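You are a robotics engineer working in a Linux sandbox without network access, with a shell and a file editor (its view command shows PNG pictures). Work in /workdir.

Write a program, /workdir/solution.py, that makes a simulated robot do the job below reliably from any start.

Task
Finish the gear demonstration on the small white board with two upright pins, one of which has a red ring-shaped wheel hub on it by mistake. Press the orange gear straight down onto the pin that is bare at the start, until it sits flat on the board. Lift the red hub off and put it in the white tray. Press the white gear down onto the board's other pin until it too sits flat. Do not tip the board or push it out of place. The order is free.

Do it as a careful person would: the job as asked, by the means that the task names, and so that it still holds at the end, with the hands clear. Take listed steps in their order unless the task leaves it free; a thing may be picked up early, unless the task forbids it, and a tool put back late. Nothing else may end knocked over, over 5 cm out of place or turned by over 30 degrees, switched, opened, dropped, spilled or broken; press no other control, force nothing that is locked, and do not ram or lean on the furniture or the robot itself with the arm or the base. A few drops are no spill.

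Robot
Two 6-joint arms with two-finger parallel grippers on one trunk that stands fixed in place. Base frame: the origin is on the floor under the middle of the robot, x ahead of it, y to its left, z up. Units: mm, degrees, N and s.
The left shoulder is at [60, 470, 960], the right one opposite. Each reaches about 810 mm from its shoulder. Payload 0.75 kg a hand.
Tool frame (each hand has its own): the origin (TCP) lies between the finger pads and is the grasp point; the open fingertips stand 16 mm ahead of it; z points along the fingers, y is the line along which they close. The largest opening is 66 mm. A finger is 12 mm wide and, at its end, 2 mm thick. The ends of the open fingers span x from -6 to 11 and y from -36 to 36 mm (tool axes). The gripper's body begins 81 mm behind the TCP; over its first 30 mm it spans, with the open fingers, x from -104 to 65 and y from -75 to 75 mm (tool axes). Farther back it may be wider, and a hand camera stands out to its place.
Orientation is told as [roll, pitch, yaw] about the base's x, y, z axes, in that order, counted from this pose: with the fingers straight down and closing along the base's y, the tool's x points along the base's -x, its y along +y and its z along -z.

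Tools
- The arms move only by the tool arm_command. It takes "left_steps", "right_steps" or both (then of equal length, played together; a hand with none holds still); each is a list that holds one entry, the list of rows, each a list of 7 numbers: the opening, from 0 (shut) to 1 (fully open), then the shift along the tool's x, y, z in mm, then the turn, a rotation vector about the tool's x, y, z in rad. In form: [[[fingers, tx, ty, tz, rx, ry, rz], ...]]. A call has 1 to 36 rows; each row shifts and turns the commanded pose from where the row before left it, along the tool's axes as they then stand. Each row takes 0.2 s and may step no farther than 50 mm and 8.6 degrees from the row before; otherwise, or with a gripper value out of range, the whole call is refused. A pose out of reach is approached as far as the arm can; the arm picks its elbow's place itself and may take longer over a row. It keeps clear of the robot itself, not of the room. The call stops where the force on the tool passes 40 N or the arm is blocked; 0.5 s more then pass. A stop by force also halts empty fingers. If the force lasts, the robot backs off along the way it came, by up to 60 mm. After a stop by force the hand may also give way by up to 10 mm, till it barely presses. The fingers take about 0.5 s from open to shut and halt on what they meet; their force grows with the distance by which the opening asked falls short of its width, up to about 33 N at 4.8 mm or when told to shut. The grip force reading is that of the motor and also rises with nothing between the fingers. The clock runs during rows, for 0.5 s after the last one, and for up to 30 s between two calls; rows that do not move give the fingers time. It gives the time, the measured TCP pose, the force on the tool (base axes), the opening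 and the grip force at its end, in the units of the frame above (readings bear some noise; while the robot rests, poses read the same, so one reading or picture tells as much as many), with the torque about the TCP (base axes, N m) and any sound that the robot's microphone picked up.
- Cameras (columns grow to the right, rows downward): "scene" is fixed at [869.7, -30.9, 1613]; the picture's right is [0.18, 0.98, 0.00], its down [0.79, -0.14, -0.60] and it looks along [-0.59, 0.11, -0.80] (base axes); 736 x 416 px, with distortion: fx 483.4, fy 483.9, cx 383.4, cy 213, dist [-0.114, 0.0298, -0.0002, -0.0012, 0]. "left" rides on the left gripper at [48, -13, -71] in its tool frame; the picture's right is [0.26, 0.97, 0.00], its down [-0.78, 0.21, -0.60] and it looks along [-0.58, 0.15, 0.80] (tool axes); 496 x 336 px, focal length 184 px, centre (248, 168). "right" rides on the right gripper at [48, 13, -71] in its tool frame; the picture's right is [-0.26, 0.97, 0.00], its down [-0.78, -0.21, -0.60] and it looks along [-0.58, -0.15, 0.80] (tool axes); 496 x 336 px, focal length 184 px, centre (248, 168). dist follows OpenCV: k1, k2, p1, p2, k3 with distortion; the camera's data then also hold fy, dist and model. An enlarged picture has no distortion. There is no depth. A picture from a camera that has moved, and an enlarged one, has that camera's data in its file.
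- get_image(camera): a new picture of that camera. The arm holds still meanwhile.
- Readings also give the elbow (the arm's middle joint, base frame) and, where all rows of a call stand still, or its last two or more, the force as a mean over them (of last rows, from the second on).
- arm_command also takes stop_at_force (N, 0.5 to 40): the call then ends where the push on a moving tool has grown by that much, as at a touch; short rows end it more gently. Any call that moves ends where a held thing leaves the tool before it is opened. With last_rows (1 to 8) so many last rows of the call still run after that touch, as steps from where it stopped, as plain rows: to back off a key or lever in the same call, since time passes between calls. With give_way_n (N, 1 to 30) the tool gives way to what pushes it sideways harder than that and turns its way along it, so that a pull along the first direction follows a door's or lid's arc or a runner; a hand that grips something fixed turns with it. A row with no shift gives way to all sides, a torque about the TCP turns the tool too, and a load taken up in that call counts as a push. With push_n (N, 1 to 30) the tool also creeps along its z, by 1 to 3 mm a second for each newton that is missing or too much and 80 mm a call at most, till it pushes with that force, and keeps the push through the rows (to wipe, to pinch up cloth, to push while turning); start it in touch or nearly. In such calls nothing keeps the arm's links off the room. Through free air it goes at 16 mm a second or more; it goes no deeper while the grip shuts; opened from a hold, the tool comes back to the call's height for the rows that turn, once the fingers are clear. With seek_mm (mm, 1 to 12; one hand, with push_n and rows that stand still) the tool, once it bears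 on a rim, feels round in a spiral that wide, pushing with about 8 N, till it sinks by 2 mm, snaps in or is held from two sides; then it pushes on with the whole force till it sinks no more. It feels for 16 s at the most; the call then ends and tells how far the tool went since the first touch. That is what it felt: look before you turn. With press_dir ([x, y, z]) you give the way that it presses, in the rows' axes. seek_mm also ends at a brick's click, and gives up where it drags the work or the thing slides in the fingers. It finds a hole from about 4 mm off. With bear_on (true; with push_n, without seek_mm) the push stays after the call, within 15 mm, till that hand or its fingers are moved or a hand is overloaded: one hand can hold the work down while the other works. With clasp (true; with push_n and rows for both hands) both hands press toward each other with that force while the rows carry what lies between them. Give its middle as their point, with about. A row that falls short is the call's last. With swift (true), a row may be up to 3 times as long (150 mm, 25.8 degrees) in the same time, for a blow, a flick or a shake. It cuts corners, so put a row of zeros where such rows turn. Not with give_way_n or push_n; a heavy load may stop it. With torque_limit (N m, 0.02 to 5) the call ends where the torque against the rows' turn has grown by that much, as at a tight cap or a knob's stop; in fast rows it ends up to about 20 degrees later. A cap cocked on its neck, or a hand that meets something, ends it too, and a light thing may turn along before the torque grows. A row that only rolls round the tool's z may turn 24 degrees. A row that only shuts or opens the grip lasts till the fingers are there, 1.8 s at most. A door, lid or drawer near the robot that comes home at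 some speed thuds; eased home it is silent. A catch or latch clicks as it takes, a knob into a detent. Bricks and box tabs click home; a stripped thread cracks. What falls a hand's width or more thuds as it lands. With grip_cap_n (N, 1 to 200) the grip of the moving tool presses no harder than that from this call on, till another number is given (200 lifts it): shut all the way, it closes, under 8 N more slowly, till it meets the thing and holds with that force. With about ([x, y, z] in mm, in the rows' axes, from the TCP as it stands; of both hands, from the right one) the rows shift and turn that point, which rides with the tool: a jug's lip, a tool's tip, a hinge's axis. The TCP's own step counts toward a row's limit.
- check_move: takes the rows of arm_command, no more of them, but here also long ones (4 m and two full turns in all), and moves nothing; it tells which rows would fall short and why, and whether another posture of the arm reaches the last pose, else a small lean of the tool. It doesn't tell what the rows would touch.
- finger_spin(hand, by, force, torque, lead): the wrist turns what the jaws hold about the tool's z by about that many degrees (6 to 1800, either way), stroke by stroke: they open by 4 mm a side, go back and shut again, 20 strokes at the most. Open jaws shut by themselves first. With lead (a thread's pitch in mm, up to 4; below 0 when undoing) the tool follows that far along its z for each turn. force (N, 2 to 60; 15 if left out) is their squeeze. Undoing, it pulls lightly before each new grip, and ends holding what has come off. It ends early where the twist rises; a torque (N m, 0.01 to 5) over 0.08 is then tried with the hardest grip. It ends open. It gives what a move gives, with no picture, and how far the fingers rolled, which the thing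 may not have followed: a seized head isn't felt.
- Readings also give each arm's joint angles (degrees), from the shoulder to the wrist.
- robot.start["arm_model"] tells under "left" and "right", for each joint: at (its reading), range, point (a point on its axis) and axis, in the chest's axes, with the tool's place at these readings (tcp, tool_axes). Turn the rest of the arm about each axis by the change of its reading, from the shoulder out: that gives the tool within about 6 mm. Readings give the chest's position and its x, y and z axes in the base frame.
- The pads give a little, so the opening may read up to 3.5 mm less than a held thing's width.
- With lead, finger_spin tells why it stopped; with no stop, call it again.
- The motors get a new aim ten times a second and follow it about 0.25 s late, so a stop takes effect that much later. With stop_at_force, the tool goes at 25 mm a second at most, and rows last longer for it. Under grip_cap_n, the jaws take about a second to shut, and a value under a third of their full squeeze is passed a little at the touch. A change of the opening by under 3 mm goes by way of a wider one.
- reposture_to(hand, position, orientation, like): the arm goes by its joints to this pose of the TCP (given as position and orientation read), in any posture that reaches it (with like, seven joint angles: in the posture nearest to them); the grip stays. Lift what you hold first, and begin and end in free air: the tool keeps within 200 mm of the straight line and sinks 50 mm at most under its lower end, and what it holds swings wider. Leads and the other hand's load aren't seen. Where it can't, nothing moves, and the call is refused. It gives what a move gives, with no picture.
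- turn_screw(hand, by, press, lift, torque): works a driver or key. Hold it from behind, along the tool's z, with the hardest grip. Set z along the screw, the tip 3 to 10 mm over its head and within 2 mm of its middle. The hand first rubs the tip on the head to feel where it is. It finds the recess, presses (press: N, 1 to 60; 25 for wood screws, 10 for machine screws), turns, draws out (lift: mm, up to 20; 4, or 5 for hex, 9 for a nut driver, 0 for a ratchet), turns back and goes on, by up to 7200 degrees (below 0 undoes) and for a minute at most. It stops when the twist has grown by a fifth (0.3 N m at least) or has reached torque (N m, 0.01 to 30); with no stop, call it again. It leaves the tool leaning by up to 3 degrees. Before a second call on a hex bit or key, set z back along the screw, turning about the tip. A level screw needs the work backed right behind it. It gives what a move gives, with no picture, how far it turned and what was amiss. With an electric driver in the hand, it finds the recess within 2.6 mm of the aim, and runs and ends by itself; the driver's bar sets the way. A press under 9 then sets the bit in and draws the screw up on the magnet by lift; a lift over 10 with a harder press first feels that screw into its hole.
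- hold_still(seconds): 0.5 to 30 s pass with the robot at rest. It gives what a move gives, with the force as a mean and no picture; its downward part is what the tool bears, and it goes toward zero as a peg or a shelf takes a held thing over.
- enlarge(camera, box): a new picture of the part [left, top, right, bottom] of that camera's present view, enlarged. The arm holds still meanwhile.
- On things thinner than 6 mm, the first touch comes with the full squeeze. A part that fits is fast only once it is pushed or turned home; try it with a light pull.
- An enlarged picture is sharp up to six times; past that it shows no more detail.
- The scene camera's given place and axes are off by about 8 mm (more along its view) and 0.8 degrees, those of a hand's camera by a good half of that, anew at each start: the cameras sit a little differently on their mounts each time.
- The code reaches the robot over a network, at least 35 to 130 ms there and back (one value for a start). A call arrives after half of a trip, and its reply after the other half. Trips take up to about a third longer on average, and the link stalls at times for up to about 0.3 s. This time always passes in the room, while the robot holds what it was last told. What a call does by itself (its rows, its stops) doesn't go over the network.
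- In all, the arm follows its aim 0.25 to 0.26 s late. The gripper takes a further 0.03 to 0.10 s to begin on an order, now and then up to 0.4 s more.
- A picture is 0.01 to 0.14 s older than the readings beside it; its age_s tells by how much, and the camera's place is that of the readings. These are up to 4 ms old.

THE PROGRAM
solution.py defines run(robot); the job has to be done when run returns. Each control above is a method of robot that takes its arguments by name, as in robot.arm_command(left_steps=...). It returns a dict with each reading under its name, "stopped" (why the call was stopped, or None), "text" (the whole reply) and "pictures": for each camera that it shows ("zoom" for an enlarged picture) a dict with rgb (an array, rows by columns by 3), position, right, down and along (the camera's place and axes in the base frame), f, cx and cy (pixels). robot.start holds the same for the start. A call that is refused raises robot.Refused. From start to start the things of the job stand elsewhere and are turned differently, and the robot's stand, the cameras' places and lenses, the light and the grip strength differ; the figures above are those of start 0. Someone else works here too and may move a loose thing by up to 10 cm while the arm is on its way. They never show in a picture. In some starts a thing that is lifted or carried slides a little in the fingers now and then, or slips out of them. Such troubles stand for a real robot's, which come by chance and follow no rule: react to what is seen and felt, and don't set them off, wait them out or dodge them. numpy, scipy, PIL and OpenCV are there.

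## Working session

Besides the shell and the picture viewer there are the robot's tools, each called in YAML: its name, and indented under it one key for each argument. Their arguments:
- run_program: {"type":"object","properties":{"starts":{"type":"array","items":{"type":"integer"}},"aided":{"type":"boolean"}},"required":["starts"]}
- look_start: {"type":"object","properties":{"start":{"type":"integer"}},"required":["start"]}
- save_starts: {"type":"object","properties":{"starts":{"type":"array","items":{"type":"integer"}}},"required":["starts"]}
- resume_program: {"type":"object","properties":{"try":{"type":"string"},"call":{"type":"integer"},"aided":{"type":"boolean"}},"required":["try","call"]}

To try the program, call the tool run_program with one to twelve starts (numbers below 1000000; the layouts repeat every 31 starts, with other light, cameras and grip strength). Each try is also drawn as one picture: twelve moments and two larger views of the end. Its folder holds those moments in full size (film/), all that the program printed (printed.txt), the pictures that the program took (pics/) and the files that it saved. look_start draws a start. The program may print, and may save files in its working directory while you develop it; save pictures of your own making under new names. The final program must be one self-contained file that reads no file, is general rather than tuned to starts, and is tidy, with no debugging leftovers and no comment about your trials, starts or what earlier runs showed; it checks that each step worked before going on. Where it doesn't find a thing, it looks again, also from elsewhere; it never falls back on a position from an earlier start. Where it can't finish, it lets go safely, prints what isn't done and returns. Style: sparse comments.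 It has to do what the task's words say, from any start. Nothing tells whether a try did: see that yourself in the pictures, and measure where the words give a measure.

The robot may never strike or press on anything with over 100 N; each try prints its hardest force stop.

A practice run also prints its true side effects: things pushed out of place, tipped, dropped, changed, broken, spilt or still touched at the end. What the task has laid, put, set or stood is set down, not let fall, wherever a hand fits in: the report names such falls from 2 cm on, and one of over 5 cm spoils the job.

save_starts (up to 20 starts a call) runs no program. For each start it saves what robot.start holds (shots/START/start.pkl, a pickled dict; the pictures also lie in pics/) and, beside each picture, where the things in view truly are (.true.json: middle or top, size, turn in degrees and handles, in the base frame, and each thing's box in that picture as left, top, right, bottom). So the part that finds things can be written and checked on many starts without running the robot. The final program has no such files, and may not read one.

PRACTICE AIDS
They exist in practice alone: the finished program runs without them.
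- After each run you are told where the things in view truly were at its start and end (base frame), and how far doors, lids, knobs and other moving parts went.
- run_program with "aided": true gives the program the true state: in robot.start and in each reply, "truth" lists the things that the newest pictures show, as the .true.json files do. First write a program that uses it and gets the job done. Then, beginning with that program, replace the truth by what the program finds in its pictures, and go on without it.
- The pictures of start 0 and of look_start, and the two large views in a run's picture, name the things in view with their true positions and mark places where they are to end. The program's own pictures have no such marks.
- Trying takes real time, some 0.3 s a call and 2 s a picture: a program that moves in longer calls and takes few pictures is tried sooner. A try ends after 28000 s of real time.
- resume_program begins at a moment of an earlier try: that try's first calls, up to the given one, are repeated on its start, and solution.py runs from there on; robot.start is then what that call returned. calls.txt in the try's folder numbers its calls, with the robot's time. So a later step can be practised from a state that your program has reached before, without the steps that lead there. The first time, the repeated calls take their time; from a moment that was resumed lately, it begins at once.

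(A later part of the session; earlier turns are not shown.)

```bash
cd /workdir && cat src/a_vision.py
```

```text
"""Finish the gear demonstration: red hub into the tray, both gears onto their pins.

The arm's readings are some millimetres and degrees off, so every grasp and fit is
steered by the hand camera, by fitting the known outlines of the parts to its pictures.
Lengths are in mm, angles in degrees unless they go through numpy.
"""
from contextlib import suppress
from copy import copy

import cv2
import numpy as np
from scipy.spatial.transform import Rotation

UP = np.array([0.0, 0.0, 1.0])
TABLE_Z = 900.0

TEETH = 16
GEAR_ROOT, GEAR_TIP, GEAR_HEIGHT = 24.8, 31.1, 9.0
BOSS_RADIUS, BOSS_HEIGHT, BORE_RADIUS = 9.0, 13.0, 4.5
HUB_RADIUS, HUB_HOLE, HUB_HEIGHT = 26.0, 12.0, 11.0
BOARD_HALF, BOARD_HEIGHT, EDGE_ROUND = (70.0, 40.0), 8.0, 1.0
PIN_X, PIN_RADIUS, PIN_TOP = (-30.0, 28.0), 3.5, 26.0
TRAY_HALF, TRAY_HEIGHT, TRAY_FLOOR = (85.0, 60.0), 22.0, 3.0
TIP_CORNER = np.array([8.5, 0.0, 16.0])

DISCS = {"orange": (GEAR_TIP, GEAR_HEIGHT), "white": (GEAR_TIP, GEAR_HEIGHT), "hub": (HUB_RADIUS, HUB_HEIGHT)}
BOXES = {"board": (BOARD_HALF, BOARD_HEIGHT), "tray": (TRAY_HALF, TRAY_HEIGHT)}


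class Failure(Exception):
    """A step could not be done."""


# ---------------------------------------------------------------- geometry

def turn(axis, degrees):
    return Rotation.from_euler(axis, degrees, degrees=True).as_matrix()


def from_rotvec(vector):
    return Rotation.from_rotvec(vector).as_matrix()


def to_rotvec(matrix):
    return Rotation.from_matrix(matrix).as_rotvec()


def rotation_onto(a, b):
    axis = np.cross(a, b)
    return from_rotvec(axis * np.arctan2(np.linalg.norm(axis), a @ b) / max(np.linalg.norm(axis), 1e-9))


def wrap(angle, period=360.0):
    return (angle + period / 2) % period - period / 2


def heading(vector):
    return float(np.degrees(np.arctan2(vector[1], vector[0])))


def gap(a, b):
    """Horizontal distance."""
    return float(np.hypot(a[0] - b[0], a[1] - b[1]))


class Pose:
    def __init__(self, t=(0, 0, 0), R=np.eye(3)):
        self.t = np.array(t, float)
        self.R = np.array(R, float)

    @classmethod
    def flat(cls, x, y, z=TABLE_Z, yaw=0.0):
        return cls((x, y, z), turn("z", yaw))

    def __matmul__(self, other):
        if isinstance(other, Pose):
            return Pose(self.R @ other.t + self.t, self.R @ other.R)
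        return np.asarray(other, float) @ self.R.T + self.t

    def inverse(self):
        return Pose(-self.R.T @ self.t, self.R.T)

    def shifted(self, shift):
        return Pose(self.t + shift, self.R)

    def spun(self, degrees):
        return Pose(self.t, self.R @ turn("z", degrees))

    @property
    def yaw(self):
        return heading(self.R[:, 0])

    @property
    def tilt(self):
        return float(np.degrees(np.arccos(np.clip(self.R[2, 2], -1, 1))))


# ---------------------------------------------------------------- outlines
# An outline is an array of rows (point, tangent) in the part's own frame, whose origin
# is the middle of its underside. It depends on the eye's place in that frame.

def line(a, b, count, margin=0.1):
    a, b = np.array(a, float), np.array(b, float)
    share = np.linspace(margin, 1 - margin, count)[:, None] if count > 1 else np.array([[0.5]])
    return np.hstack([a + (b - a) * share, np.tile((b - a) / np.linalg.norm(b - a), (count, 1))])


def arc(centre, radius, count, middle=0.0, span=360.0):
    angle = np.radians(middle + span * ((np.arange(count) + 0.5) / count - 0.5))
    c, s, zero = np.cos(angle), np.sin(angle), np.zeros(count)
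    return np.hstack([np.array(centre) + radius * np.c_[c, s, zero], np.c_[-s, c, zero]])


def corners(half, z):
    return np.array([[-1, -1, 0], [1, -1, 0], [1, 1, 0], [-1, 1, 0]]) * [*half, 0] + z * UP


def tooth_rim():
    root, tip = np.array([GEAR_ROOT, 3.9, GEAR_HEIGHT]), np.array([GEAR_TIP, 1.7, GEAR_HEIGHT])
    mirror = np.array([1, -1, 1])
    tooth = np.vstack([line(root * mirror, tip * mirror, 4, 0.25), line(tip * mirror, tip, 2, 0.38),
                       line(tip, root, 4, 0.25),
                       line(root, turn("z", 360 / TEETH) @ (root * mirror), 1)])
    return np.vstack([(tooth.reshape(-1, 3) @ turn("z", k * 360 / TEETH).T).reshape(-1, 6)
                      for k in range(TEETH)])


TOOTH_RIM = tooth_rim()


def gear_outline(eye):
    return np.vstack([TOOTH_RIM, arc(BOSS_HEIGHT * UP, BORE_RADIUS, 20),
                      arc(BOSS_HEIGHT * UP, BOSS_RADIUS, 14, heading(eye), 170)])


def hub_outline(eye):
    return np.vstack([arc(HUB_HEIGHT * UP, HUB_RADIUS, 72), arc(HUB_HEIGHT * UP, HUB_HOLE, 28),
                      arc(0 * UP, HUB_RADIUS, 20, heading(eye), 100)])


def pin_outline(eye, x=0.0):
    foot, top = np.array([x, 0, BOARD_HEIGHT]), np.array([x, 0, PIN_TOP])
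    facing = heading(eye - foot)
    side = turn("z", facing) @ [0, PIN_RADIUS, 0]
    return np.vstack([arc(top, PIN_RADIUS, 12), arc(foot, PIN_RADIUS, 6, facing, 150)]
                     + [line(foot + s * side, top + s * side, 6) for s in (-1, 1)])


def box_outline(eye, half, height, rounding):
    """The silhouette of a box with rounded edges."""
    core = corners(np.subtract(half, rounding), height - rounding)
    sides = []
    for k in range(4):
        a, b = core[k], core[(k + 1) % 4]
        along = (b - a) / np.linalg.norm(b - a)
        drop = (height - 2 * rounding) * UP * ((eye - a) @ np.cross(along, UP) > rounding)
        outward = np.cross(along, eye - a + drop)
        shift = rounding * outward / np.linalg.norm(outward) - drop
        sides.append(line(a + shift, b + shift, int(half[k % 2]), 0.02))
    return np.vstack(sides)


def board_outline(eye):
    return np.vstack([box_outline(eye, BOARD_HALF, BOARD_HEIGHT, EDGE_ROUND)]
                     + [pin_outline(eye, x) for x in PIN_X])


def tray_outline(eye):
    return box_outline(eye, TRAY_HALF, TRAY_HEIGHT, EDGE_ROUND)


def finger_corners(width, length):
    """For each finger, in the tool's frame: the corners of the wedge that its end makes."""
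    for s in (-1, 1):
        near = TIP_CORNER + [0, s * (width - 0.5) / 2, 0]
        far, outer = near - [9.9, 0, 0], near + [0, s * 1.5, 0]
        yield np.array([near, far, outer, far + length * np.array([-0.37, s * 0.1, -1]),
                        outer + length * np.array([0.19, s * 0.48, -1])])


def finger_outline(width):
    return np.vstack([edge for near, far, outer, far_root, outer_root in finger_corners(width, 19)
                      for edge in (line(near, far, 14), line(far, far_root, 14), line(outer, outer_root, 14, 0.15))])


# ---------------------------------------------------------------- pictures

def ramp(value, low, high):
    return np.clip((value - low) / (high - low), 0, 1)


def picture_pose(picture):
    axes = np.column_stack([picture["right"], picture["down"], picture["along"]])
    return Pose(picture["position"], Rotation.from_matrix(axes).as_matrix())


class View:
    """A picture with its camera. room: each pixel's distance from the dark robot."""

    def __init__(self, picture, camera=None, robot_side=None, fingers=()):
        self.rgb = np.asarray(picture["rgb"]).astype(np.float32)
        self.camera = camera or picture_pose(picture)
        self.focal = np.array([picture["f"], picture.get("fy", picture["f"])], float)
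        self.centre = np.array([picture["cx"], picture["cy"]], float) - 0.5
        self.dist = picture.get("dist")
        self.size = np.array(self.rgb.shape[1::-1])
        smooth = cv2.GaussianBlur(self.rgb, (0, 0), 0.8)
        top = smooth.max(2)
        dark = (top < 0.42 * np.percentile(top, 85)) & (top - smooth.min(2) < 28)
        if robot_side is not None:
            rays = (np.indices(self.size).T - self.centre) / self.focal
            dark &= rays @ robot_side[:2] + robot_side[2] > 0
        dark = cv2.morphologyEx(dark.astype(np.uint8), cv2.MORPH_OPEN, np.ones((3, 3), np.uint8))
        _, labels, stats, _ = cv2.connectedComponentsWithStats(dark)
        free = 1 - dark * (stats[labels, cv2.CC_STAT_AREA] > 2500)
        for finger in fingers:
            cv2.fillConvexPoly(free, cv2.convexHull(self.project(finger).round().astype(np.int32)), 0)
        free[[0, -1]] = free[:, [0, -1]] = 0
        self.room = cv2.distanceTransform(free, cv2.DIST_L2, 3)

    def by_warmth(self):
        """A copy in which white against wood makes a strong edge and a shadow a weak one."""
        view = copy(self)
        red, green, blue = np.moveaxis(np.log(self.rgb + 10), 2, 0)
        view.rgb = np.dstack([200 * (red - blue), 80 * green])
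        return view

    def project(self, points):
        local = (points - self.camera.t) @ self.camera.R
        xy = local[..., :2] / np.maximum(local[..., 2:], 1e-3)
        xy = np.clip(xy, -50, 50)
        if self.dist is not None:
            k1, k2, p1, p2, k3 = self.dist
            x, y = xy[..., 0], xy[..., 1]
            r2 = np.minimum(x * x + y * y, 1.5)
            gain = 1 + r2 * (k1 + r2 * (k2 + r2 * k3))
            xy = np.stack([x * gain + 2 * p1 * x * y + p2 * (r2 + 2 * x * x),
                           y * gain + p1 * (r2 + 2 * y * y) + 2 * p2 * x * y], -1)
        return xy * self.focal + self.centre

    def scale(self, point):
        """Pixels per mm at a point."""
        return self.focal[0] / max((point - self.camera.t) @ self.camera.R[:, 2], 20.0)

    def sample(self, pixels, image=None, mode=cv2.INTER_LINEAR):
        grid = np.atleast_2d(pixels.astype(np.float32))
        grid = grid[None] if grid.ndim == 2 else grid
        values = cv2.remap(self.rgb if image is None else image, grid[..., 0], grid[..., 1], mode)
        return values[0] if pixels.ndim == 2 else values

    def outline(self, shape, pose, covers=(), margin=2.0):
        """Points, pixels and image normals of the part of an outline that can be seen."""
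        rows = shape(pose.inverse() @ self.camera.t)
        points = pose @ rows[:, :3]
        pixels = self.project(points)
        along = self.project(points + 0.1 * rows[:, 3:] @ pose.R.T) - pixels
        along /= np.linalg.norm(along, axis=1, keepdims=True) + 1e-9
        seen = self.sample(pixels, self.room) > margin
        for cover in covers:
            seen &= ~behind(self.camera.t, points, *cover)
        return points[seen], pixels[seen], along[seen, ::-1] * [1, -1]


def behind(eye, points, pose, radius, height):
    """Which points a disc-shaped part hides from the eye."""
    back = pose.inverse()
    eye, points = back @ eye, back @ points
    hidden = np.zeros(len(points), bool)
    for z in np.linspace(0, height, 4):
        share = (z - eye[2]) / (points[:, 2] - eye[2] - 1e-9)
        cross = eye[:2] + share[:, None] * (points[:, :2] - eye[:2])
        hidden |= (share > 0) & (share < 1.001) & (np.linalg.norm(cross, axis=1) < radius)
    return hidden


class Plan:
    """A view redrawn from above at one height, sorted into the colours of the parts."""
    STEP = 3.0

    def __init__(self, view, middle, half, z, covers=()):
        self.view, self.z = view, z
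        self.xs = np.arange(-half[0], half[0] + 1, self.STEP) + middle[0]
        self.ys = np.arange(-half[1], half[1] + 1, self.STEP) + middle[1]
        x, y = np.meshgrid(self.xs, self.ys, indexing="ij")
        self.xy = np.dstack([x, y])
        points = np.dstack([x, y, np.full_like(x, z)])
        pixels = view.project(points)
        self.seen = (view.sample(pixels, view.room) > 1.5).astype(np.float32)
        for cover in covers:
            self.seen *= ~behind(view.camera.t, points.reshape(-1, 3), *cover).reshape(x.shape)
        r, g, b = np.moveaxis(view.sample(pixels) + 4, 2, 0)
        warmth, hue = np.log(r / b), (g - b) / np.maximum(r - b, 1)
        wooden = (self.seen > 0) & (warmth > 0.16) & (warmth < 0.75) & (r > 90)
        if wooden.sum() < 50:
            wooden = np.ones_like(wooden)
        wooden &= r >= np.percentile(r[wooden], 35)
        warmth -= np.median(warmth[wooden])
        light = g / np.median(g[wooden])
        glow = r / np.median(r[wooden])
        self.shade = np.log(g)
        strong = ramp(warmth * np.sqrt(glow), 0.22, 0.45) * ramp(glow, 0.25, 0.4) * self.seen
        self.colour = {
            "white": ramp(-warmth, 0.08, 0.2) * ramp(light, 0.45, 0.7) * self.seen,
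            "orange": strong * ramp(hue, 0.22, 0.34) * ramp(-hue, -0.8, -0.7),
            "red": strong * ramp(-hue, -0.28, -0.18)}

    def mean(self, image, mask, least):
        """Mean of an image under a sliding mask; it tends to a third where too little is seen."""
        mask = (mask / mask.sum()).astype(np.float32)
        total, seen = (cv2.filter2D(a.astype(np.float32), -1, mask, borderType=cv2.BORDER_CONSTANT)
                       for a in (image, self.seen))
        return (total + np.maximum(least - seen, 0) / 3) / np.maximum(seen, least)

    def stencil(self, reach, yaw=0.0):
        steps = np.arange(-int(reach / self.STEP), int(reach / self.STEP) + 1) * self.STEP
        x, y = np.meshgrid(steps, steps, indexing="ij")
        c, s = np.cos(np.radians(yaw)), np.sin(np.radians(yaw))
        return c * x + s * y, c * y - s * x

    def round_score(self, name):
        radius = np.hypot(*self.stencil(44))
        image = self.colour["red" if name == "hub" else name]
        body, ring = ((15, 24), (31, 38)) if name == "hub" else ((7, 26), (36, 43))
        inside, outside = (self.mean(image, (radius >= a) & (radius <= b), 0.6) for a, b in (body, ring))
        return inside - (1.0 if name == "white" else 1.5) * outside

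    def tooth_score(self):
        """Finds the white gear on a white ground as well, by the rhythm of its teeth."""
        x, y = self.stencil(GEAR_TIP + 2)
        radius, phase = np.hypot(x, y), TEETH * np.arctan2(y, x)
        band = (radius > GEAR_ROOT) & (radius < GEAR_TIP + 1)
        detail = (self.shade - cv2.blur(self.shade, (5, 5))).clip(-0.15, 0.15) * cv2.erode(self.seen, np.ones((5, 5)))
        beat = np.hypot(*(cv2.filter2D(detail, -1, wave(phase) * band / band.sum()) for wave in (np.sin, np.cos)))
        return 22 * beat * self.mean(self.colour["white"], radius < GEAR_ROOT, 0.6)

    def box_score(self, name, yaw):
        half = BOARD_HALF if name == "board" else TRAY_HALF
        x, y = self.stencil(np.hypot(*half) + 22, yaw)
        edge = np.maximum(abs(x) - half[0], abs(y) - half[1])
        white = self.colour["white"]
        slack = 4 if name == "board" else 8
        filled = np.maximum(white, self.colour["red"] + self.colour["orange"]).clip(0, 1)
        return (0.5 * self.mean(filled, edge < 0, 0.5) + 0.5 * self.mean(white, (edge < 0) & (edge > -10), 0.5)
                - self.mean(white, (edge > slack) & (edge < slack + 10), 0.5))

    def candidates(self, name, count=5):
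        """The likeliest places of a part, best first, as (score, x, y, yaw)."""
        if name in ("board", "tray"):
            yaws = np.arange(-90, 90, 10.0)
            scores = np.array([self.box_score(name, yaw) for yaw in yaws])
            score, yaw = scores.max(0), yaws[scores.argmax(0)]
        else:
            score = self.tooth_score() if name == "teeth" else self.round_score(name)
            yaw = np.zeros_like(score)
        found = []
        for _ in range(count):
            at = np.unravel_index(score.argmax(), score.shape)
            distance = np.linalg.norm(self.xy - self.xy[at], axis=2)
            peak = (distance < 12) & (score > score[at] - 0.03)
            found.append((float(score[at]), *self.xy[peak].mean(0), float(yaw[at])))
            score = np.where(distance < 40, -1, score)
        return found


# ---------------------------------------------------------------- fitting

class Fit:
    """quality: the share of the outline that lies on edges; spread: how far off the place may be."""

    def __init__(self, pose, quality=0.0, spread=np.inf, contrast=0.0):
        self.pose, self.quality, self.spread, self.contrast = pose, quality, spread, contrast

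    def __lt__(self, other):
        return self.quality * self.contrast < other.quality * other.contrast


def find_edges(view, pixels, normals, reach):
    """Offset along each normal of the likeliest edge, its strength, and whether it runs the right way."""
    steps = np.arange(-reach - 1, reach + 1.01, 0.5)
    rays = pixels[:, None] + steps[None, :, None] * normals[:, None]
    sideways = (normals[:, ::-1] * [1, -1])[:, None]
    strips = [view.sample(rays + k * sideways, mode=cv2.INTER_CUBIC) for k in (-1, 0, 1)]
    profile = sum(strips) / 3
    slope = np.linalg.norm(profile[:, 2:] - profile[:, :-2], axis=2)
    slope *= view.sample(rays[:, 1:-1], view.room) > 2
    left, mid, right, steps = slope[:, :-2], slope[:, 1:-1], slope[:, 2:], steps[2:-2]
    peaks = mid * (mid >= left) * (mid >= right) * (left > 0) * (right > 0)
    best = (np.sqrt(peaks) * np.exp(-0.7 * (steps / reach) ** 2)).argmax(1)
    at = np.arange(len(pixels)), best
    fine = 0.25 * (right[at] - left[at]) / np.maximum(2 * mid[at] - left[at] - right[at], 1e-6)
    slant = np.linalg.norm((strips[2] - strips[0])[:, 2:-2][at], axis=1) / 2
    return steps[best] + np.clip(fine, -0.5, 0.5), peaks[at], slant < 0.55 * peaks[at]


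def refine(view, shape, pose, prior, slack, reach, covers=()):
    """Fit an outline to the edges within reach. slack: likely (xy, z, tilt, yaw) distance from the prior."""
    stiffness = np.diag(1 / np.r_[slack[0], slack[0], slack[1], np.radians([slack[2], *slack[2:]])] ** 2)
    for reach in [*(reach * 0.7 ** np.arange(np.log(0.4 / reach) / np.log(0.7))), 0.4]:
        width = max(1.5, reach * view.scale(pose.t))
        points, pixels, normals = view.outline(shape, pose, covers, 3.5)
        if len(points) < 12:
            return Fit(pose)
        misses, strengths, aligned = find_edges(view, pixels, normals, width)
        pull = np.stack([((view.project(points + 0.05 * axis) - pixels) * normals).sum(1) / 0.05
                         for axis in np.eye(3)], 1)
        rows = np.hstack([pull, np.cross(points - pose.t, pull)])
        drift = np.r_[pose.t - prior.t, to_rotvec(pose.R @ prior.R.T)]
        step = np.zeros(6)
        for round_ in range(6):
            scale = width * max(0.7 - 0.15 * round_, 0.25)
            weight = ramp(strengths, 2, 10) / (1 + ((misses - rows @ step) / scale) ** 2) ** 2
            normal = (rows.T * weight) @ rows + stiffness
            step = np.linalg.solve(normal, (rows.T * weight) @ misses - stiffness @ drift)
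        pose = Pose(pose.t + step[:3], from_rotvec(step[3:]) @ pose.R)
    good = aligned & (strengths > max(3, 0.1 * np.percentile(strengths, 75)))
    good &= abs(misses - rows @ step) < max(0.6, 0.4 * width)
    sideways = pull @ pose.R[:, :2]
    weakest = (sideways[good] ** 2).sum(0) / ((sideways ** 2).sum(0) + 1e-9)
    spread = np.sqrt(np.diag(np.linalg.inv(normal))[:2].max())
    return Fit(pose, (good.mean() + weakest.min()) / 2, spread, (good * np.sqrt(strengths)).mean())


def best_matches(view, shape, poses, radius, grain=0.7, covers=(), count=6):
    """Slide each pose across the picture; the places where its outline lies best on edges."""
    scale = view.scale(poses[0].t)
    pace = max(1.0, grain * scale)
    smooth = cv2.GaussianBlur(view.rgb, (0, 0), pace)
    gx, gy = (cv2.Sobel(smooth, cv2.CV_32F, dx, 1 - dx) * pace / 8 for dx in (1, 0))
    energy = (gx * gx + gy * gy).sum(2)
    weight = (view.room > 2 * pace + 1) / ((energy + 1e-6) * (1 + 3.0 / np.sqrt(energy + 1e-6)))
    field = np.dstack([(gx * gx - gy * gy).sum(2) * weight, 2 * (gx * gy).sum(2) * weight]).astype(np.float32)
    steps = np.arange(-np.ceil(radius * scale / pace), np.ceil(radius * scale / pace) + 1) * pace
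    shifts = np.stack(np.meshgrid(steps, steps), -1).reshape(-1, 2).astype(np.float32)
    found = []
    for pose in poses:
        _, pixels, normals = view.outline(shape, pose, covers, -1)
        pixels, normals = pixels[::2].astype(np.float32), normals[::2].astype(np.float32)
        if len(pixels) < 8:
            continue
        doubled = np.c_[normals[:, 0] ** 2 - normals[:, 1] ** 2, 2 * normals[:, 0] * normals[:, 1]]
        score = view.sample(shifts[:, None] + pixels, field).reshape(len(shifts), -1) @ doubled.ravel()
        best = score.argmax()
        shift = view.camera.R[:, :2] @ shifts[best] / view.scale(pose.t)
        found.append((score[best] / len(pixels), pose.shifted(shift)))
    return [pose for _, pose in sorted(found, key=lambda item: -item[0])[:count]]


def variants(view, guess, spins, depth, tilt, tilt_step):
    """Poses around a guess: spun, nearer or farther along the line of sight, and tilted."""
    ray = guess.t - view.camera.t
    steps = np.arange(-(tilt // tilt_step), tilt // tilt_step + 1) * tilt_step
    tilts = [from_rotvec(np.radians([x, y, 0])) for x in steps for y in steps if np.hypot(x, y) <= 1.1 * tilt]
    return [Pose(guess.t + ray * share, lean @ guess.R).spun(spin) for spin in spins for lean in tilts
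            for share in np.linspace(-depth, depth, 2 * int(depth / 0.04) + 1)]


def match(view, name, guess, covers=(), doubt=(30.0, 3.0, 2.0)):
    """The pose of a part near a guess, searching ever wider. doubt: in place, height and tilt."""
    shape, spins, radius, grain = KINDS[name]
    view = view.by_warmth() if name in BOXES else view
    slack = (*doubt, 30.0)
    best = max(refine(view, shape, guess, guess, slack, reach, covers) for reach in (grain, 3 * grain))
    searches = [(1.0 if name in BOXES else SURE, slack, grain, (0, 0, 4.0)),
                (SURE, slack, grain, (0.04 * (1 + (doubt[1] > 5)), 2 * doubt[2], 4.0))]
    if name in DISCS:
        searches.append((LIKELY, (30.0, 15.0, 30.0, 30.0), 2 * grain, (0.07, 36.0, 12.0)))
    for enough, wider, pace, spans in searches:
        if best.quality > enough:
            break
        slack = wider
        for start in best_matches(view, shape, variants(view, guess, spins, *spans), radius, pace, covers):
            best = max(best, refine(view, shape, start, guess, slack, 3 * grain, covers))
    return max(best, refine(view, shape, best.pose, guess, slack, 6 * grain, covers))


def has_colour(view, name, pose):
    """Tell the white gear from the coloured discs."""
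    pixels = view.project(pose @ arc(GEAR_HEIGHT * UP, 18, 24)[:, :3])
    red, _, blue = view.sample(pixels)[view.sample(pixels, view.room) > 1].T
    return 2 * ((red > 1.7 * blue) == (name != "white")).sum() > len(red)


SURE, LIKELY, PLAUSIBLE = 0.8, 0.66, 0.5
GEAR = (gear_outline, np.arange(-3, 3) * 60 / TEETH, 14.0, 0.7)
KINDS = {"orange": GEAR, "white": GEAR, "hub": (hub_outline, [0], 14.0, 0.7),
         "board": (board_outline, np.arange(-12, 13, 3), 25.0, 1.5),
         "tray": (tray_outline, np.arange(-12, 13, 3), 25.0, 2.0)}
```

```bash
cd /workdir && ls runs | tail -15; ls runs/027_start215 | head -30; cat dev/hooks.py; grep -n "" runs/027_start215/trace.txt | sed -n '/white 25/,$p' | cut -c1-220 | head -5
```

```text
025_start209
025_start210
025_start211
026_start200
026_start211
027_start212
027_start213
027_start214
027_start215
027_start216
027_start217
027_start218
027_start219
027_start220
027_start221
calls.txt
film
film.png
fit001.jpg
fit002.jpg
fit003.jpg
fit004.jpg
fit005.jpg
fit006.jpg
fit007.jpg
fit008.jpg
fit009.jpg
fit010.jpg
fit011.jpg
fit012.jpg
fit013.jpg
fit014.jpg
fit015.jpg
fit016.jpg
fit017.jpg
fit018.jpg
fit019.jpg
fit020.jpg
fit021.jpg
fit022.jpg
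fit023.jpg
fit024.jpg
fit025.jpg
fit026.jpg
fit027.jpg


# ================= dev hooks
import pickle, os, time as _time, traceback
np.set_printoptions(precision=2, suppress=True, linewidth=200)
LOG = []
_n = [0]
_T = [0.0]
_out = []
def say(*a):
    _out.append(f'{_T[0]:6.1f} ' + ' '.join(map(str, a)))
def P(pose):
    return f"{np.round(pose.t,2)} yaw {pose.yaw:.1f} tilt {pose.tilt:.2f}"
def dump(view, shape, pose, tag, covers=()):
    img = cv2.resize(np.clip(view.rgb, 0, 255).astype(np.uint8)[..., ::-1], None, fx=2, fy=2)
    for sh, po in zip(shape, pose) if isinstance(shape, list) else [(shape, pose)]:
        for u in view.outline(sh, po, covers)[1]:
            cv2.circle(img, tuple(int(round((c + .5) * 2 * 4 - 2)) for c in u), 5, (0, 160, 0), -1, cv2.LINE_AA, 2)
    _n[0] += 1
    cv2.putText(img, f'{_n[0]} {tag}', (5, 34), 0, 1.2, (255, 0, 255), 2)
    cv2.imwrite(f'fit{_n[0]:03d}.jpg', img, [cv2.IMWRITE_JPEG_QUALITY, 80])
_match = match
def match(view, name, guess, covers=(), doubt=(30.0, 3.0, 2.0)):
    t = _time.process_time()
    f = _match(view, name, guess, covers, doubt)
    t = _time.process_time() - t
    dump(view, KINDS[name][0], f.pose, f'{name} {f.quality:.2f}', covers)
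    MATCHES.append(dict(n=_n[0], view=getattr(view, 'index', None), name=name, guess=(guess.t, guess.R), covers=[(c[0].t, c[0].R, c[1], c[2]) for c in covers], doubt=doubt, fit=(f.pose.t, f.pose.R), q=f.quality))
    say(f'  #{_n[0]} {name} q {f.quality:.2f} s {f.spread:.2f}', P(f.pose), 'd', np.round(f.pose.t - guess.t, 1), f'{t:.1f}s')
    return f
MATCHES = []
_take = Arm.take
def take(self, reply):
    _T[0] = reply['time']; _take(self, reply); self.force = np.array(reply[self.side + '_wrist_force'])
Arm.take = take
_send = Arm.send
def send(self, commands):
    try:
        _send(self, commands)
    finally:
        say(f'     {self.side[0]} n{len(commands)} tool', np.round(self.tool.t, 1), 'cmd-read', np.round(self.command.t - self.read.t, 1), 'F', self.force, 'w', self.width)
Arm.send = send
LAGS = []
_follow = Arm.follow
def follow(self, path, free=True):
    _follow(self, path, free)
    if free: LAGS.append((self.side, self.joints.copy(), self.solve(self.command, self.joints) - self.joints, self.play.copy(), path[-1] - self.joints))
Arm.follow = follow
def _wrapmove(n):
    f = getattr(Arm, n)
    def g(self, *t, **o):
        f(self, *t, **o)
        _out[-1] += f' {n} err {np.round(self.tool.t - t[-1].t, 2)} {np.round(np.degrees(to_rotvec(self.tool.R @ t[-1].R.T)), 1)}'
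    setattr(Arm, n, g)
_wrapmove('move'); _wrapmove('settle')
_view = Hand.view
def view(self, picture):
    v = _view(self, picture)
    v.index = len(LOG)
    LOG.append(dict(pic=picture, cam=(v.camera.t, v.camera.R), tool=(self.tool.t, self.tool.R), side=self.side, width=self.width))
    return v
Hand.view = view
def _fmt(x):
    return x.side if isinstance(x, Arm) else P(x) if isinstance(x, Pose) else x if isinstance(x, (str, int, float, list, bool)) else ''
def _trace(cls, n, after=None):
    f = getattr(cls, n)
    def g(self, *a, **k):
        if not after: say(n.upper(), *[_fmt(x) for x in a])
        try:
            r = f(self, *a, **k)
        except Failure as e:
            say('!! FAIL in', n, e); raise
        if after: say(*after(self, r, *a))
        return r
    setattr(cls, n, g)
for _x in 'bring locate pick set_down mount put_in_tray let_go release check overview thread review search'.split(): _trace(Job, _x)
_trace(Hand, 'calibrate', lambda s, r: ('calibrate', s.side, s.calibrated, s.mount.t - s.given_mount.t))
_trace(Job, 'spot', lambda s, r, plan, name: ('  spot', name, r, P(s.parts[name]) if r else '', np.round([c[0] for c in plan.candidates(name)], 2)))
_trace(Job, 'see_over', lambda s, r, h, box: ('  OVER', box, r, 'load-goal', (s.goal(h.holding).inverse() @ h.load).t, f'tilt {h.load.tilt:.2f} held', h.held.t, f'rise {h.rise:.1f}', np.degrees(to_rotvec(h.level))))
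_trace(Job, 'in_place', lambda s, r, name: ('  in_place', name, r, P(s.goal(name).inverse() @ s.parts[name])))
def save_log():
    pickle.dump(dict(views=LOG, matches=MATCHES, lags=LAGS), open('log.pkl', 'wb'))
    open('trace.txt', 'w').write('\n'.join(_out) + '\n')
_last = {}
def truth(reply):
    T = reply.get('truth') or []
    T = T.get('things', []) if isinstance(T, dict) else T
    for t in T:
        if t['name'] in ('gear board', 'sorting tray', 'wheel hub', 'bored gear'):
            k = t['name']; v = (*t['centre'], t['yaw'], t.get('tilt'))
            if k == 'bored gear':
                if v not in _last.setdefault(k, [])[-2:]: _last[k].append(v); say('       TRUE gear', v)
            elif _last.get(k) != v:
                _last[k] = v; say('       TRUE', k, v)
class Spy:
    def __init__(self, r): self.r = r; truth(r.start)
    def __getattr__(self, n):
        f = getattr(self.r, n)
        if n not in ('arm_command', 'get_image', 'enlarge'): return f
        def g(**k):
            reply = f(**k); truth(reply)
            for w in ('thud', 'click', 'slip', 'left the', 'sound'):
                if w in reply.get('text', ''): say('!! TEXT', reply['text'][-300:].replace('\n', ' | ')); break
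            return reply
        return g
_run = run
def run(robot):
    robot = Spy(robot)
    try:
        _run(robot)
    except Exception:
        say(traceback.format_exc()); print(traceback.format_exc()[-600:])
    finally:
        save_log()
        print(*[l for l in _out if "!!" in l and "TEXT" not in l][:0], sep='\n')
136: 127.8 PICK left white 25
137: 131.6      l n12 tool [528.7 211.  933.8] cmd-read [ 2.5 -1.9  8.5] F [-1.9  0.8  4.7] w 61.6 settle err [-2.8   2.22 -2.28] [-0.1  0.3  0.3]
138: 131.6   #31 white q 1.00 s 0.11 [533.12 207.47 899.72] yaw 1.1 tilt 1.07 d [-0.8  0.  -0.3] 0.2s
139: 134.6      l n10 tool [530.6 209.4 935.4] cmd-read [ 1.9 -2.1  8.2] F [-1.9  1.6  4.2] w 61.6 settle err [ 0.23  1.14 -0.6 ] [-0.  -0.2 -0.1]
140: 134.6   #32 white q 1.00 s 0.11 [533.04 207.25 899.84] yaw 1.1 tilt 0.12 d [ 0.3  0.3 -0.2] 0.2s
```

```bash
cd /workdir && sed -n '145,400p' runs/027_start215/trace.txt | grep -v "^ *[0-9.]*   #" | cut -c1-200 | head -130
```

```text
 141.0 MOUNT left
 141.0 THREAD left 1.2803411281720978
 143.0      l n6 tool [548.1 119.2 958. ] cmd-read [ 4.5 -3.9 14.7] F [-18.9  15.5  -4.8] w 49.0 move err [ 0.46  2.24 -2.12] [-0.1 -0.2  0.2]
 143.0   OVER board True load-goal [-0.93 -1.66 28.23] tilt 0.23 held [ 5.6   0.29 20.69] rise 0.7 [ 2.78 -0.43 -1.28]
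 147.0      l n10 tool [550.6 120.3 949.3] cmd-read [ 0.9 -2.6 11.7] F [ 5.2 -3.3  6.3] w 49.0 settle err [ 1.97 -0.11 -3.76] [ 0.2  0.2 -0.2]
 147.0   OVER board True load-goal [ 1.48 -0.08 20.05] tilt 0.27 held [ 5.59  0.29 20.72] rise 0.7 [ 2.99 -0.6  -1.39]
 150.9      l n10 tool [549.6 120.4 950.1] cmd-read [ 0.8 -2.6 10.9] F [ 4.8 -3.3  5.7] w 49.0 settle err [ 1.02  0.2  -0.26] [-0.1  0.1  0.3]
 150.9   OVER board True load-goal [ 0.78  0.06 20.82] tilt 0.46 held [ 5.59  0.3  20.74] rise 0.9 [ 3.3  -0.59 -1.53]
 154.8      l n10 tool [549.5 121.1 949.9] cmd-read [ 0.4 -3.4 11.4] F [-1.2  1.1  3.8] w 49.0 settle err [ 1.23  1.14 -0.5 ] [ 0.2 -0.  -0.2]
 154.8   OVER board True load-goal [ 0.54  1.03 20.44] tilt 0.25 held [ 5.58  0.3  20.75] rise 0.6 [ 3.35 -0.81 -1.56]
 158.7      l n10 tool [548.  120.1 950.4] cmd-read [ 1.6 -2.9 11.1] F [-0.5  1.4  4.5] w 49.0 settle err [-0.1   0.25  0.02] [ 0.1  0.1 -0.2]
 158.7   OVER board True load-goal [-1.11  0.11 21.16] tilt 0.14 held [ 5.63  0.28 20.67] rise 0.3 [ 3.46 -0.89 -1.62]
 162.3      l n10 tool [548.8 121.  949.3] cmd-read [ 1.3 -4.  12. ] F [-5.5  6.4  1.3] w 49.0 settle err [ 0.44  1.4  -0.96] [-0.2  0.1 -0.2]
 162.3   OVER board True load-goal [-0.11  1.16 20.23] tilt 0.37 held [ 5.6   0.29 20.7 ] rise 0.4 [ 3.58 -1.03 -1.67]
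 166.3      l n10 tool [548.6 120.3 950.8] cmd-read [ 1.5 -3.9 11. ] F [-1.1  1.8  3.6] w 49.0 settle err [0.31 0.93 0.51] [ 0.1  0.1 -0.1]
 166.3   OVER board True load-goal [-0.4   0.63 21.69] tilt 0.09 held [ 5.6   0.29 20.72] rise 0.3 [ 3.67 -1.09 -1.72]
 169.0      l n5 tool [549.1 118.4 946.1] cmd-read [ 1.3 -2.7  6.9] F [ 8.  -5.  10.5] w 49.0
 170.2      l n3 tool [550.2 117.5 945.9] cmd-read [ 0.2 -1.8  4.1] F [ 4.5 -3.4 12.5] w 49.0
 171.3      l n3 tool [551.3 116.9 953.4] cmd-read [ 1.6 -3.1 43.7] F [ 5.2 -4.2 -5.9] w 49.0 move err [ 1.1  -0.6   1.37] [-0.3  0.1  0.3]
 173.9      l n10 tool [549.8 119.3 952. ] cmd-read [-0.2 -2.9  9.5] F [ 2.9 -2.6  6.1] w 49.0 settle err [ 2.11 -0.33  1.72] [-0.3 -0.1  0. ]
 173.9   OVER board True load-goal [-0.35  0.67 22.92] tilt 0.35 held [ 5.61  0.28 20.68] rise 0.2 [ 3.82 -1.04 -1.78]
 177.0      l n5 tool [550.2 117.3 945.8] cmd-read [-0.9 -1.2  5.7] F [10.2 -8.1 13.8] w 49.0
 178.1      l n3 tool [550.7 117.  945.7] cmd-read [-1.4 -0.9  2.8] F [ 14.6 -11.2  15.1] w 49.0
 179.3      l n3 tool [552.5 115.9 956.9] cmd-read [ 0.3 -2.3 39.4] F [-2.1  2.4 -8.9] w 49.0 move err [ 1.8  -1.1   4.89] [-0.2 -0.1  0.3]
 181.9      l n10 tool [549.9 117.4 951.6] cmd-read [ 1.4 -2.6  9.1] F [ 1.2 -1.5  6.1] w 49.0 settle err [-0.14 -0.29  1.31] [-0.   0.   0.2]
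 181.9   OVER board True load-goal [-0.94 -0.32 22.35] tilt 0.05 held [ 5.61  0.28 20.68] rise 0.2 [ 3.85 -1.2  -1.81]
 185.8      l n10 tool [552.8 119.5 949. ] cmd-read [-0.5 -4.8 11. ] F [-1.1  2.   4.2] w 49.0 settle err [ 2.41  2.05 -1.33] [-0.  -0.1 -0.1]
 185.8   OVER board True load-goal [ 2.05  1.42 19.87] tilt 0.20 held [ 5.61  0.28 20.69] rise 0.2 [ 3.93 -1.29 -1.85]
 189.6      l n10 tool [551.3 117.8 949.6] cmd-read [ 0.4 -3.9 10.9] F [0.7 0.6 5.6] w 49.0 settle err [ 0.63  0.49 -0.65] [ 0.1  0.1 -0.2]
 189.6   OVER board True load-goal [ 0.5  -0.07 20.32] tilt 0.18 held [ 5.59  0.29 20.72] rise 0.3 [ 4.04 -1.31 -1.9 ]
 191.9      l n4 tool [552.4 116.1 946.2] cmd-read [-0.6 -2.5  7.1] F [ 4.7 -2.8  9.5] w 49.0
 193.0      l n3 tool [553.3 115.4 946. ] cmd-read [-1.5 -1.8  4.3] F [ 15.1 -10.3  15.3] w 49.0
 194.2      l n3 tool [553.7 114.3 954.1] cmd-read [ 1.4 -2.9 42.8] F [ 2.5 -2.2 -7.3] w 49.0 move err [ 0.4  -1.1   2.05] [-0.4 -0.1  0.2]
 194.2 LOCATE left board
 194.2 SEARCH left board
 195.8      l n5 tool [524.5 120.4 966.4] cmd-read [-1.  -2.5 34.6] F [ 20.4 -16.2   2.3] w 49.0 move err [1.43 0.4  1.32] [-0.4 -0.1  0.3]
 195.8 THREAD left 23.968783073812123
 198.3      l n6 tool [550.8 114.3 960.4] cmd-read [ 1.7 -3.  15.6] F [-19.7  17.8  -5.4] w 49.0 move err [ 0.48 -0.51  0.24] [-0.3 -0.2 -0.2]
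 198.3   OVER board True load-goal [-0.09 -3.48 30.7 ] tilt 1.32 held [ 5.72  0.27 20.63] rise 0.4 [ 3.39 -0.07 -1.53]
 202.2      l n10 tool [550.3 117.3 951.8] cmd-read [ 0.4 -3.  10.8] F [-1.   1.3  4.1] w 49.0 settle err [-0.41  0.18 -1.22] [0.3 0.4 0.3]
 202.2   OVER board True load-goal [-0.71  0.12 22.6 ] tilt 0.61 held [ 5.77  0.27 20.56] rise 0.2 [ 3.47  0.02 -1.57]
 206.0      l n10 tool [551.9 117.2 947.5] cmd-read [-0.8 -2.9 13.1] F [ 5.  -4.1  6. ] w 49.0 settle err [ 1.31  0.12 -2.65] [ 0.   0.2 -0. ]
 206.0   OVER board True load-goal [ 1.1  -0.06 18.38] tilt 0.18 held [ 5.73  0.28 20.62] rise 0.1 [ 3.55 -0.02 -1.61]
 208.3      l n3 tool [551.9 116.5 951.9] cmd-read [ 0.8 -2.9 37.4] F [-3.8  3.6 -7.6] w 49.0 move err [ 0.33 -0.23 -0.18] [ 0.1  0.  -0.2]
 210.9      l n10 tool [550.5 116.1 949.7] cmd-read [ 0.  -1.8 12.1] F [ 1.  -1.2  4. ] w 49.0 settle err [ 0.08 -0.86 -0.57] [-0.   0.2  0.1]
 210.9   OVER board True load-goal [-0.42 -1.09 20.92] tilt 0.20 held [ 5.76  0.27 20.57] rise 0.3 [ 3.58 -0.07 -1.62]
 214.6      l n10 tool [550.2 115.9 951.3] cmd-read [ 0.6 -1.1 10.7] F [-6.2  4.8  0.5] w 49.0 settle err [-0.34 -0.99  1.12] [-0.2  0.1 -0.1]
 214.6   OVER board True load-goal [-0.59 -1.19 22.2 ] tilt 0.22 held [ 5.74  0.27 20.6 ] rise 0.2 [ 3.63 -0.09 -1.65]
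 218.6      l n10 tool [550.5 118.8 951.1] cmd-read [ 0.5 -3.6 10.4] F [ 0.8 -0.2  4.8] w 49.0 settle err [0.07 1.98 0.91] [ 0.2 -0.3  0.1]
 218.6   OVER board True load-goal [-0.27  1.65 21.78] tilt 0.28 held [ 5.75  0.27 20.59] rise 0.2 [ 3.72 -0.08 -1.7 ]
 222.7      l n10 tool [550.7 117.9 952.7] cmd-read [ 0.4 -3.5  8.6] F [ 3.4 -2.3  6.3] w 49.0 settle err [0.37 1.2  2.5 ] [ 0.2 -0.3  0.2]
 222.7   OVER board True load-goal [-0.08  1.2  23.57] tilt 0.34 held [ 5.73  0.28 20.61] rise 0.3 [ 3.79 -0.15 -1.73]
 226.7      l n10 tool [551.3 116.6 951.5] cmd-read [-0.2 -2.7  8.8] F [ 2.  -1.5  6.1] w 49.0 settle err [ 0.9  -0.02  1.31] [-0.4 -0.1 -0. ]
 226.7   OVER board True load-goal [ 0.45 -0.41 22.3 ] tilt 0.36 held [ 5.73  0.27 20.61] rise 0.2 [ 3.82 -0.08 -1.74]
 229.1      l n5 tool [552.1 115.6 946.6] cmd-read [-1.4 -1.3  4.3] F [ 13.4 -12.5  14.9] w 49.0
 230.3      l n3 tool [552.5 114.1 954.2] cmd-read [ 1.1 -1.5 38.6] F [-2.4  2.2 -9.5] w 49.0 move err [ 0.4  -1.5   2.23] [-0.1  0.  -0.4]
 232.8      l n10 tool [549.8 116.1 948.7] cmd-read [ 0.5 -2.  11. ] F [ 5.8 -4.8  5.7] w 49.0 settle err [ 0.13 -0.63 -1.52] [ 0.  -0.1 -0.1]
 232.8   OVER board True load-goal [-1.25 -0.69 19.61] tilt 0.09 held [ 5.71  0.29 20.66] rise 0.2 [ 3.84 -0.13 -1.76]
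 236.6      l n10 tool [550.  116.2 950.3] cmd-read [ 0.6 -1.5 10.5] F [-1.8  2.3  2.6] w 49.0 settle err [ 0.15 -0.25  0.07] [-0.1 -0.2 -0. ]
 236.6   OVER board True load-goal [-0.77 -0.29 21.38] tilt 0.18 held [ 5.7   0.29 20.67] rise 0.4 [ 3.87 -0.17 -1.77]
 238.9      l n5 tool [551.1 115.6 947. ] cmd-read [-0.4 -0.5  5.7] F [ 8.5 -7.8 11.7] w 49.0
 240.1      l n3 tool [549.9 115.9 951.7] cmd-read [ 2.9 -2.4 39.9] F [ 4.4 -1.5 -7.4] w 49.0 move err [-1.2   0.3  -0.32] [ 0.2  0.3 -0.3]
 242.7      l n10 tool [551.1 115.7 952.7] cmd-read [ 1.1 -1.2  8.2] F [ 2.7 -3.3  6.5] w 49.0 settle err [-0.32 -0.39  2.44] [ 0.1  0.2 -0.2]
 242.7   OVER board True load-goal [-0.24 -1.02 23.51] tilt 0.25 held [ 5.74  0.27 20.61] rise 0.4 [ 3.89 -0.18 -1.79]
 246.6      l n10 tool [550.8 118.  947.9] cmd-read [ 1.9 -3.1 11.9] F [0.  0.4 4.2] w 49.0 settle err [-0.78  1.8  -2.28] [ 0.1  0.1 -0. ]
 246.6   OVER board True load-goal [-0.31  1.19 18.45] tilt 0.19 held [ 5.7   0.29 20.66] rise 0.2 [ 3.86 -0.19 -1.77]
 248.8      l n3 tool [550.2 117.5 949.8] cmd-read [ 3.2 -2.7 39. ] F [-3.9  2.2 -9.6] w 49.0 move err [-0.44  0.04 -2.25] [ 0.1  0.3 -0.3]
 251.3      l n10 tool [552.1 115.8 951.3] cmd-read [ 1.1 -1.8 10.3] F [ 4.1 -4.3  6.8] w 49.0 settle err [ 0.57 -0.38  1.06] [-0.1 -0.1 -0. ]
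 251.3   OVER board True load-goal [ 1.05 -1.04 22.2 ] tilt 0.07 held [ 5.73  0.28 20.64] rise 0.1 [ 3.85 -0.09 -1.76]
 255.4      l n10 tool [552.6 117.  950.5] cmd-read [ 0.6 -2.5 10.6] F [-2.7  3.1  2.8] w 49.0 settle err [0.96 0.73 0.31] [-0.1 -0.3  0.1]
 255.4   OVER board True load-goal [ 1.56  0.05 21.52] tilt 0.40 held [ 5.7   0.28 20.67] rise 0.3 [ 3.84 -0.18 -1.76]
 258.1      l n5 tool [552.5 116.2 946.8] cmd-read [-0.2 -1.8  6. ] F [ 6.3 -6.1 10.6] w 49.0
 259.2      l n3 tool [552.4 115.8 950.6] cmd-read [ 2.3 -1.9 41.6] F [-1.8  1.  -8.6] w 49.0 move err [-0.1  -0.4  -1.37] [-0.   0.2 -0.3]
 259.2 LOCATE left board
 259.2 SEARCH left board
 261.6      l n8 tool [525.3 122.4 967.5] cmd-read [ 1.3 -0.5 33.9] F [ 16.1 -12.5  -0.1] w 49.0 move err [1.01 2.07 2.44] [-0.1 -0.2  0. ]
 261.6 THREAD left 1.4798063975323266
 265.7      l n3 tool [552.5 116.6 960.3] cmd-read [ 3.6 -1.9 15.3] F [-19.6  14.7  -4.1] w 49.0 move err [1.08 0.51 0.22] [-0.  -0.2 -0.3]
 265.7   OVER board True load-goal [ 0.8  -1.89 31.32] tilt 0.36 held [ 5.73  0.29 20.63] rise 0.7 [ 2.96 -0.54 -1.33]
 269.4      l n10 tool [551.5 117.9 953. ] cmd-read [ 0.9 -2.7  9.2] F [ 3.7 -2.6  7.4] w 49.0 settle err [ 0.18 -0.44  0.  ] [ 0.3 -0.1 -0.2]
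 269.4   OVER board True load-goal [-0.48 -0.54 23.93] tilt 0.03 held [ 5.76  0.28 20.6 ] rise 0.6 [ 3.16 -0.65 -1.44]
 273.1      l n10 tool [551.4 118.1 947.7] cmd-read [ 1.4 -2.5 11.7] F [-9.7  7.1 -0.1] w 49.0 settle err [ 0.04  0.02 -2.54] [-0.1  0.5  0.3]
 273.1   OVER board True load-goal [-0.57 -0.47 18.53] tilt 0.49 held [ 5.74  0.28 20.64] rise 0.9 [ 3.05 -0.58 -1.38]
 275.3      l n3 tool [552.7 116.  955.9] cmd-read [ 0.9 -1.2 38.6] F [-4.1  2.6 -8.3] w 49.0 move err [ 1.91 -1.53  3.77] [-0.3 -0.2 -0.5]
 278.1      l n10 tool [551.7 118.2 949.4] cmd-read [ 1.4 -2.3 12.1] F [-0.1  1.2  3.2] w 49.0 settle err [ 0.42  0.23 -0.9 ] [-0.1  0.  -0.2]
 278.1   OVER board True load-goal [-0.17 -0.15 20.21] tilt 0.29 held [ 5.73  0.29 20.64] rise 0.8 [ 3.25 -0.74 -1.48]
 280.8      l n4 tool [552.6 117.2 946.4] cmd-read [ 0.7 -1.2  7.8] F [ 6.9 -4.2  9.2] w 49.0
 282.0      l n3 tool [553.8 115.5 958.5] cmd-read [ 1.6 -0.6 39.4] F [-2.1  1.6 -8. ] w 49.0 move err [ 1.2  -1.7   6.46] [-0.2 -0.1 -0.1]
 284.5      l n10 tool [551.1 118.7 950.3] cmd-read [ 1.5 -2.4 11.8] F [ 2.1 -1.8  4.3] w 49.0 settle err [0.44 0.58 0.02] [0. 0. 0.]
 284.5   OVER board True load-goal [-0.9   0.58 21.  ] tilt 0.20 held [ 5.75  0.28 20.61] rise 0.6 [ 3.43 -0.8  -1.57]
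 287.2      l n5 tool [552.  117.3 946.4] cmd-read [ 0.9 -1.2  7.5] F [ 5.9 -4.  11.3] w 49.0
 288.4      l n3 tool [553.6 116.5 955.9] cmd-read [ 1.2 -1.5 41.9] F [ 2.6 -1.3 -7.6] w 49.0 move err [ 1.6  -0.8   3.89] [-0.1 -0.2 -0.4]
 290.9      l n10 tool [553.7 117.8 950.6] cmd-read [ 0.2 -2.5 11.5] F [ 4.1 -3.4  5.9] w 49.0 settle err [1.7  0.72 0.35] [ 0.2 -0.3 -0. ]
 290.9   OVER board True load-goal [ 1.62  0.32 21.36] tilt 0.29 held [ 5.76  0.28 20.6 ] rise 0.3 [ 3.56 -0.88 -1.64]
 294.9      l n10 tool [551.9 117.3 949.2] cmd-read [ 1.4 -2.4 12.6] F [ 5.5 -2.9  6.3] w 49.0 settle err [-0.24  0.31 -0.99] [-0.  -0.1 -0.3]
 294.9   OVER board True load-goal [-0.24 -0.18 20.38] tilt 0.25 held [ 5.76  0.28 20.61] rise 0.5 [ 3.72 -1.   -1.72]
 298.7      l n10 tool [552.8 116.3 952.5] cmd-read [ 0.8 -1.7  9.8] F [ 0.5 -0.1  4.4] w 49.0 settle err [ 0.81 -0.42  2.25] [-0.1  0.   0.2]
 298.7   OVER board True load-goal [ 0.85 -0.96 23.38] tilt 0.20 held [ 5.74  0.29 20.63] rise 0.3 [ 3.86 -0.99 -1.79]
 301.6      l n6 tool [553.5 115.3 946.1] cmd-read [-0.  -0.   5.6] F [ 6.2 -5.6 11. ] w 49.0
 302.8      l n3 tool [554.  115.1 946. ] cmd-read [-0.5  0.2  2.7] F [ 13.9 -11.2  15. ] w 49.0
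 303.9      l n3 tool [554.2 114.1 956.8] cmd-read [ 2.1 -1.2 40.4] F [-1.9  0.  -8.6] w 49.0 move err [ 0.2  -1.    4.81] [-0.2  0.  -0.4]
 303.9 LOCATE left board
 303.9 SEARCH left board
 305.1      l n3 tool [525.1 121.2 964.5] cmd-read [ 0.4 -1.9 36.9] F [ 19.8 -15.7   1.4] w 49.0 move err [ 0.56  1.78 -0.65] [-0.1  0.1 -0.3]
 305.1 THREAD left 23.925309319043006
 309.8      l n6 tool [553.3 113.4 961.9] cmd-read [ 2.5 -3.6 15.4] F [-15.2  12.8  -2.5] w 49.0 move err [0.48 0.85 1.83] [-0.1 -0.1  0.2]
 309.8   OVER board True load-goal [-0.67 -1.62 32.46] tilt 0.54 held [ 5.75  0.28 20.64] rise 0.4 [ 3.56 -0.25 -1.6 ]
 313.4      l n10 tool [553.2 115.3 947.3] cmd-read [ 1.5 -3.9 15.5] F [-19.1  18.   -4. ] w 49.0 settle err [-0.53  0.69 -5.75] [ 0.1  0.7 -0.1]
 313.4   OVER board True load-goal [-0.96  0.17 18.01] tilt 0.92 held [ 5.78  0.28 20.61] rise 0.4 [ 3.63 -0.07 -1.63]
 315.6      l n3 tool [554.2 112.5 960.1] cmd-read [ 1.  -1.4 30.3] F [-10.2   9.8  -7.9] w 49.0 move err [ 1.51 -2.45  8.01] [-0.3 -0.5  0.2]
 318.2      l n10 tool [554.6 113.4 952.7] cmd-read [ 0.5 -2.1 11.4] F [-3.7  2.9  2.7] w 49.0 settle err [ 1.12 -1.31  2.47] [-0.1 -0.1  0.2]
 318.2   OVER board True load-goal [ 0.9  -1.59 23.54] tilt 0.15 held [ 5.78  0.27 20.59] rise 0.5 [ 3.68 -0.1  -1.66]
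 322.1      l n10 tool [555.4 114.5 951.2] cmd-read [-0.8 -2.  11.4] F [ 4.5 -3.1  6.1] w 49.0 settle err [ 2.02 -0.21  0.99] [-0.2 -0.2  0. ]
 322.1   OVER board True load-goal [ 1.78 -0.65 22.05] tilt 0.32 held [ 5.79  0.27 20.57] rise 0.3 [ 3.77 -0.05 -1.7 ]
 325.9      l n10 tool [553.5 115.  946.8] cmd-read [ 0.4 -2.2 15.3] F [ 11.8 -11.1   8.6] w 49.0 settle err [ 0.06  0.24 -3.43] [-0.  -0.1 -0. ]
 325.9   OVER board True load-goal [-0.22  0.22 17.81] tilt 0.12 held [ 5.77  0.29 20.62] rise 0.1 [ 3.81 -0.06 -1.72]
 328.5      l n3 tool [553.4 114.8 943.9] cmd-read [ 0.7 -2.2 13.2] F [ 5.2 -5.   6.8] w 49.0
 330.6      l n8 tool [552.8 114.1 930.5] cmd-read [ 1.6 -1.8 10.2] F [ 3.7 -4.   6.6] w 49.0
 331.6      l n2 tool [553.4 114.  929.1] cmd-read [ 1.  -1.7  9.6] F [-0.3  0.   6.9] w 49.0
 331.6 RELEASE left
 332.3      l n1 tool [553.4 114.  929. ] cmd-read [ 1.7 -1.9 20.3] F [ 5.1 -5.1  4.5] w 49.0
 333.7      l n4 tool [553.1 112.9 928.5] cmd-read [ 2.  -0.8 20.8] F [ 8.2 -9.7  3.6] w 56.7
 335.3      l n5 tool [554.3 112.6 954.8] cmd-read [ 0.2 -1.4 43. ] F [ 0.   1.3 -9.2] w 56.7 move err [ 1.2 -0.3  4.3] [-0.2 -0.3  0.2]
 335.3 CHECK left white
 337.5      l n8 tool [ 491.7  147.5 1032.2] cmd-read [-1.9  1.1 34.5] F [-0.6 -0.3 -8.9] w 65.9 move err [0.24 2.08 1.9 ] [ 0.  -0.3 -0.2]
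 337.5   in_place white True [-0.31 -0.93  0.57] yaw 23.9 tilt 0.18
 337.5 REVIEW
 340.9      l n9 tool [ 322.8  399.8 1091.3] cmd-read [-5.9  0.9  7.6] F [13.1 -5.1  5.6] w 65.9 move err [ 1.9  -0.02  1.29] [ 0.1  0.2 -0.4]
```

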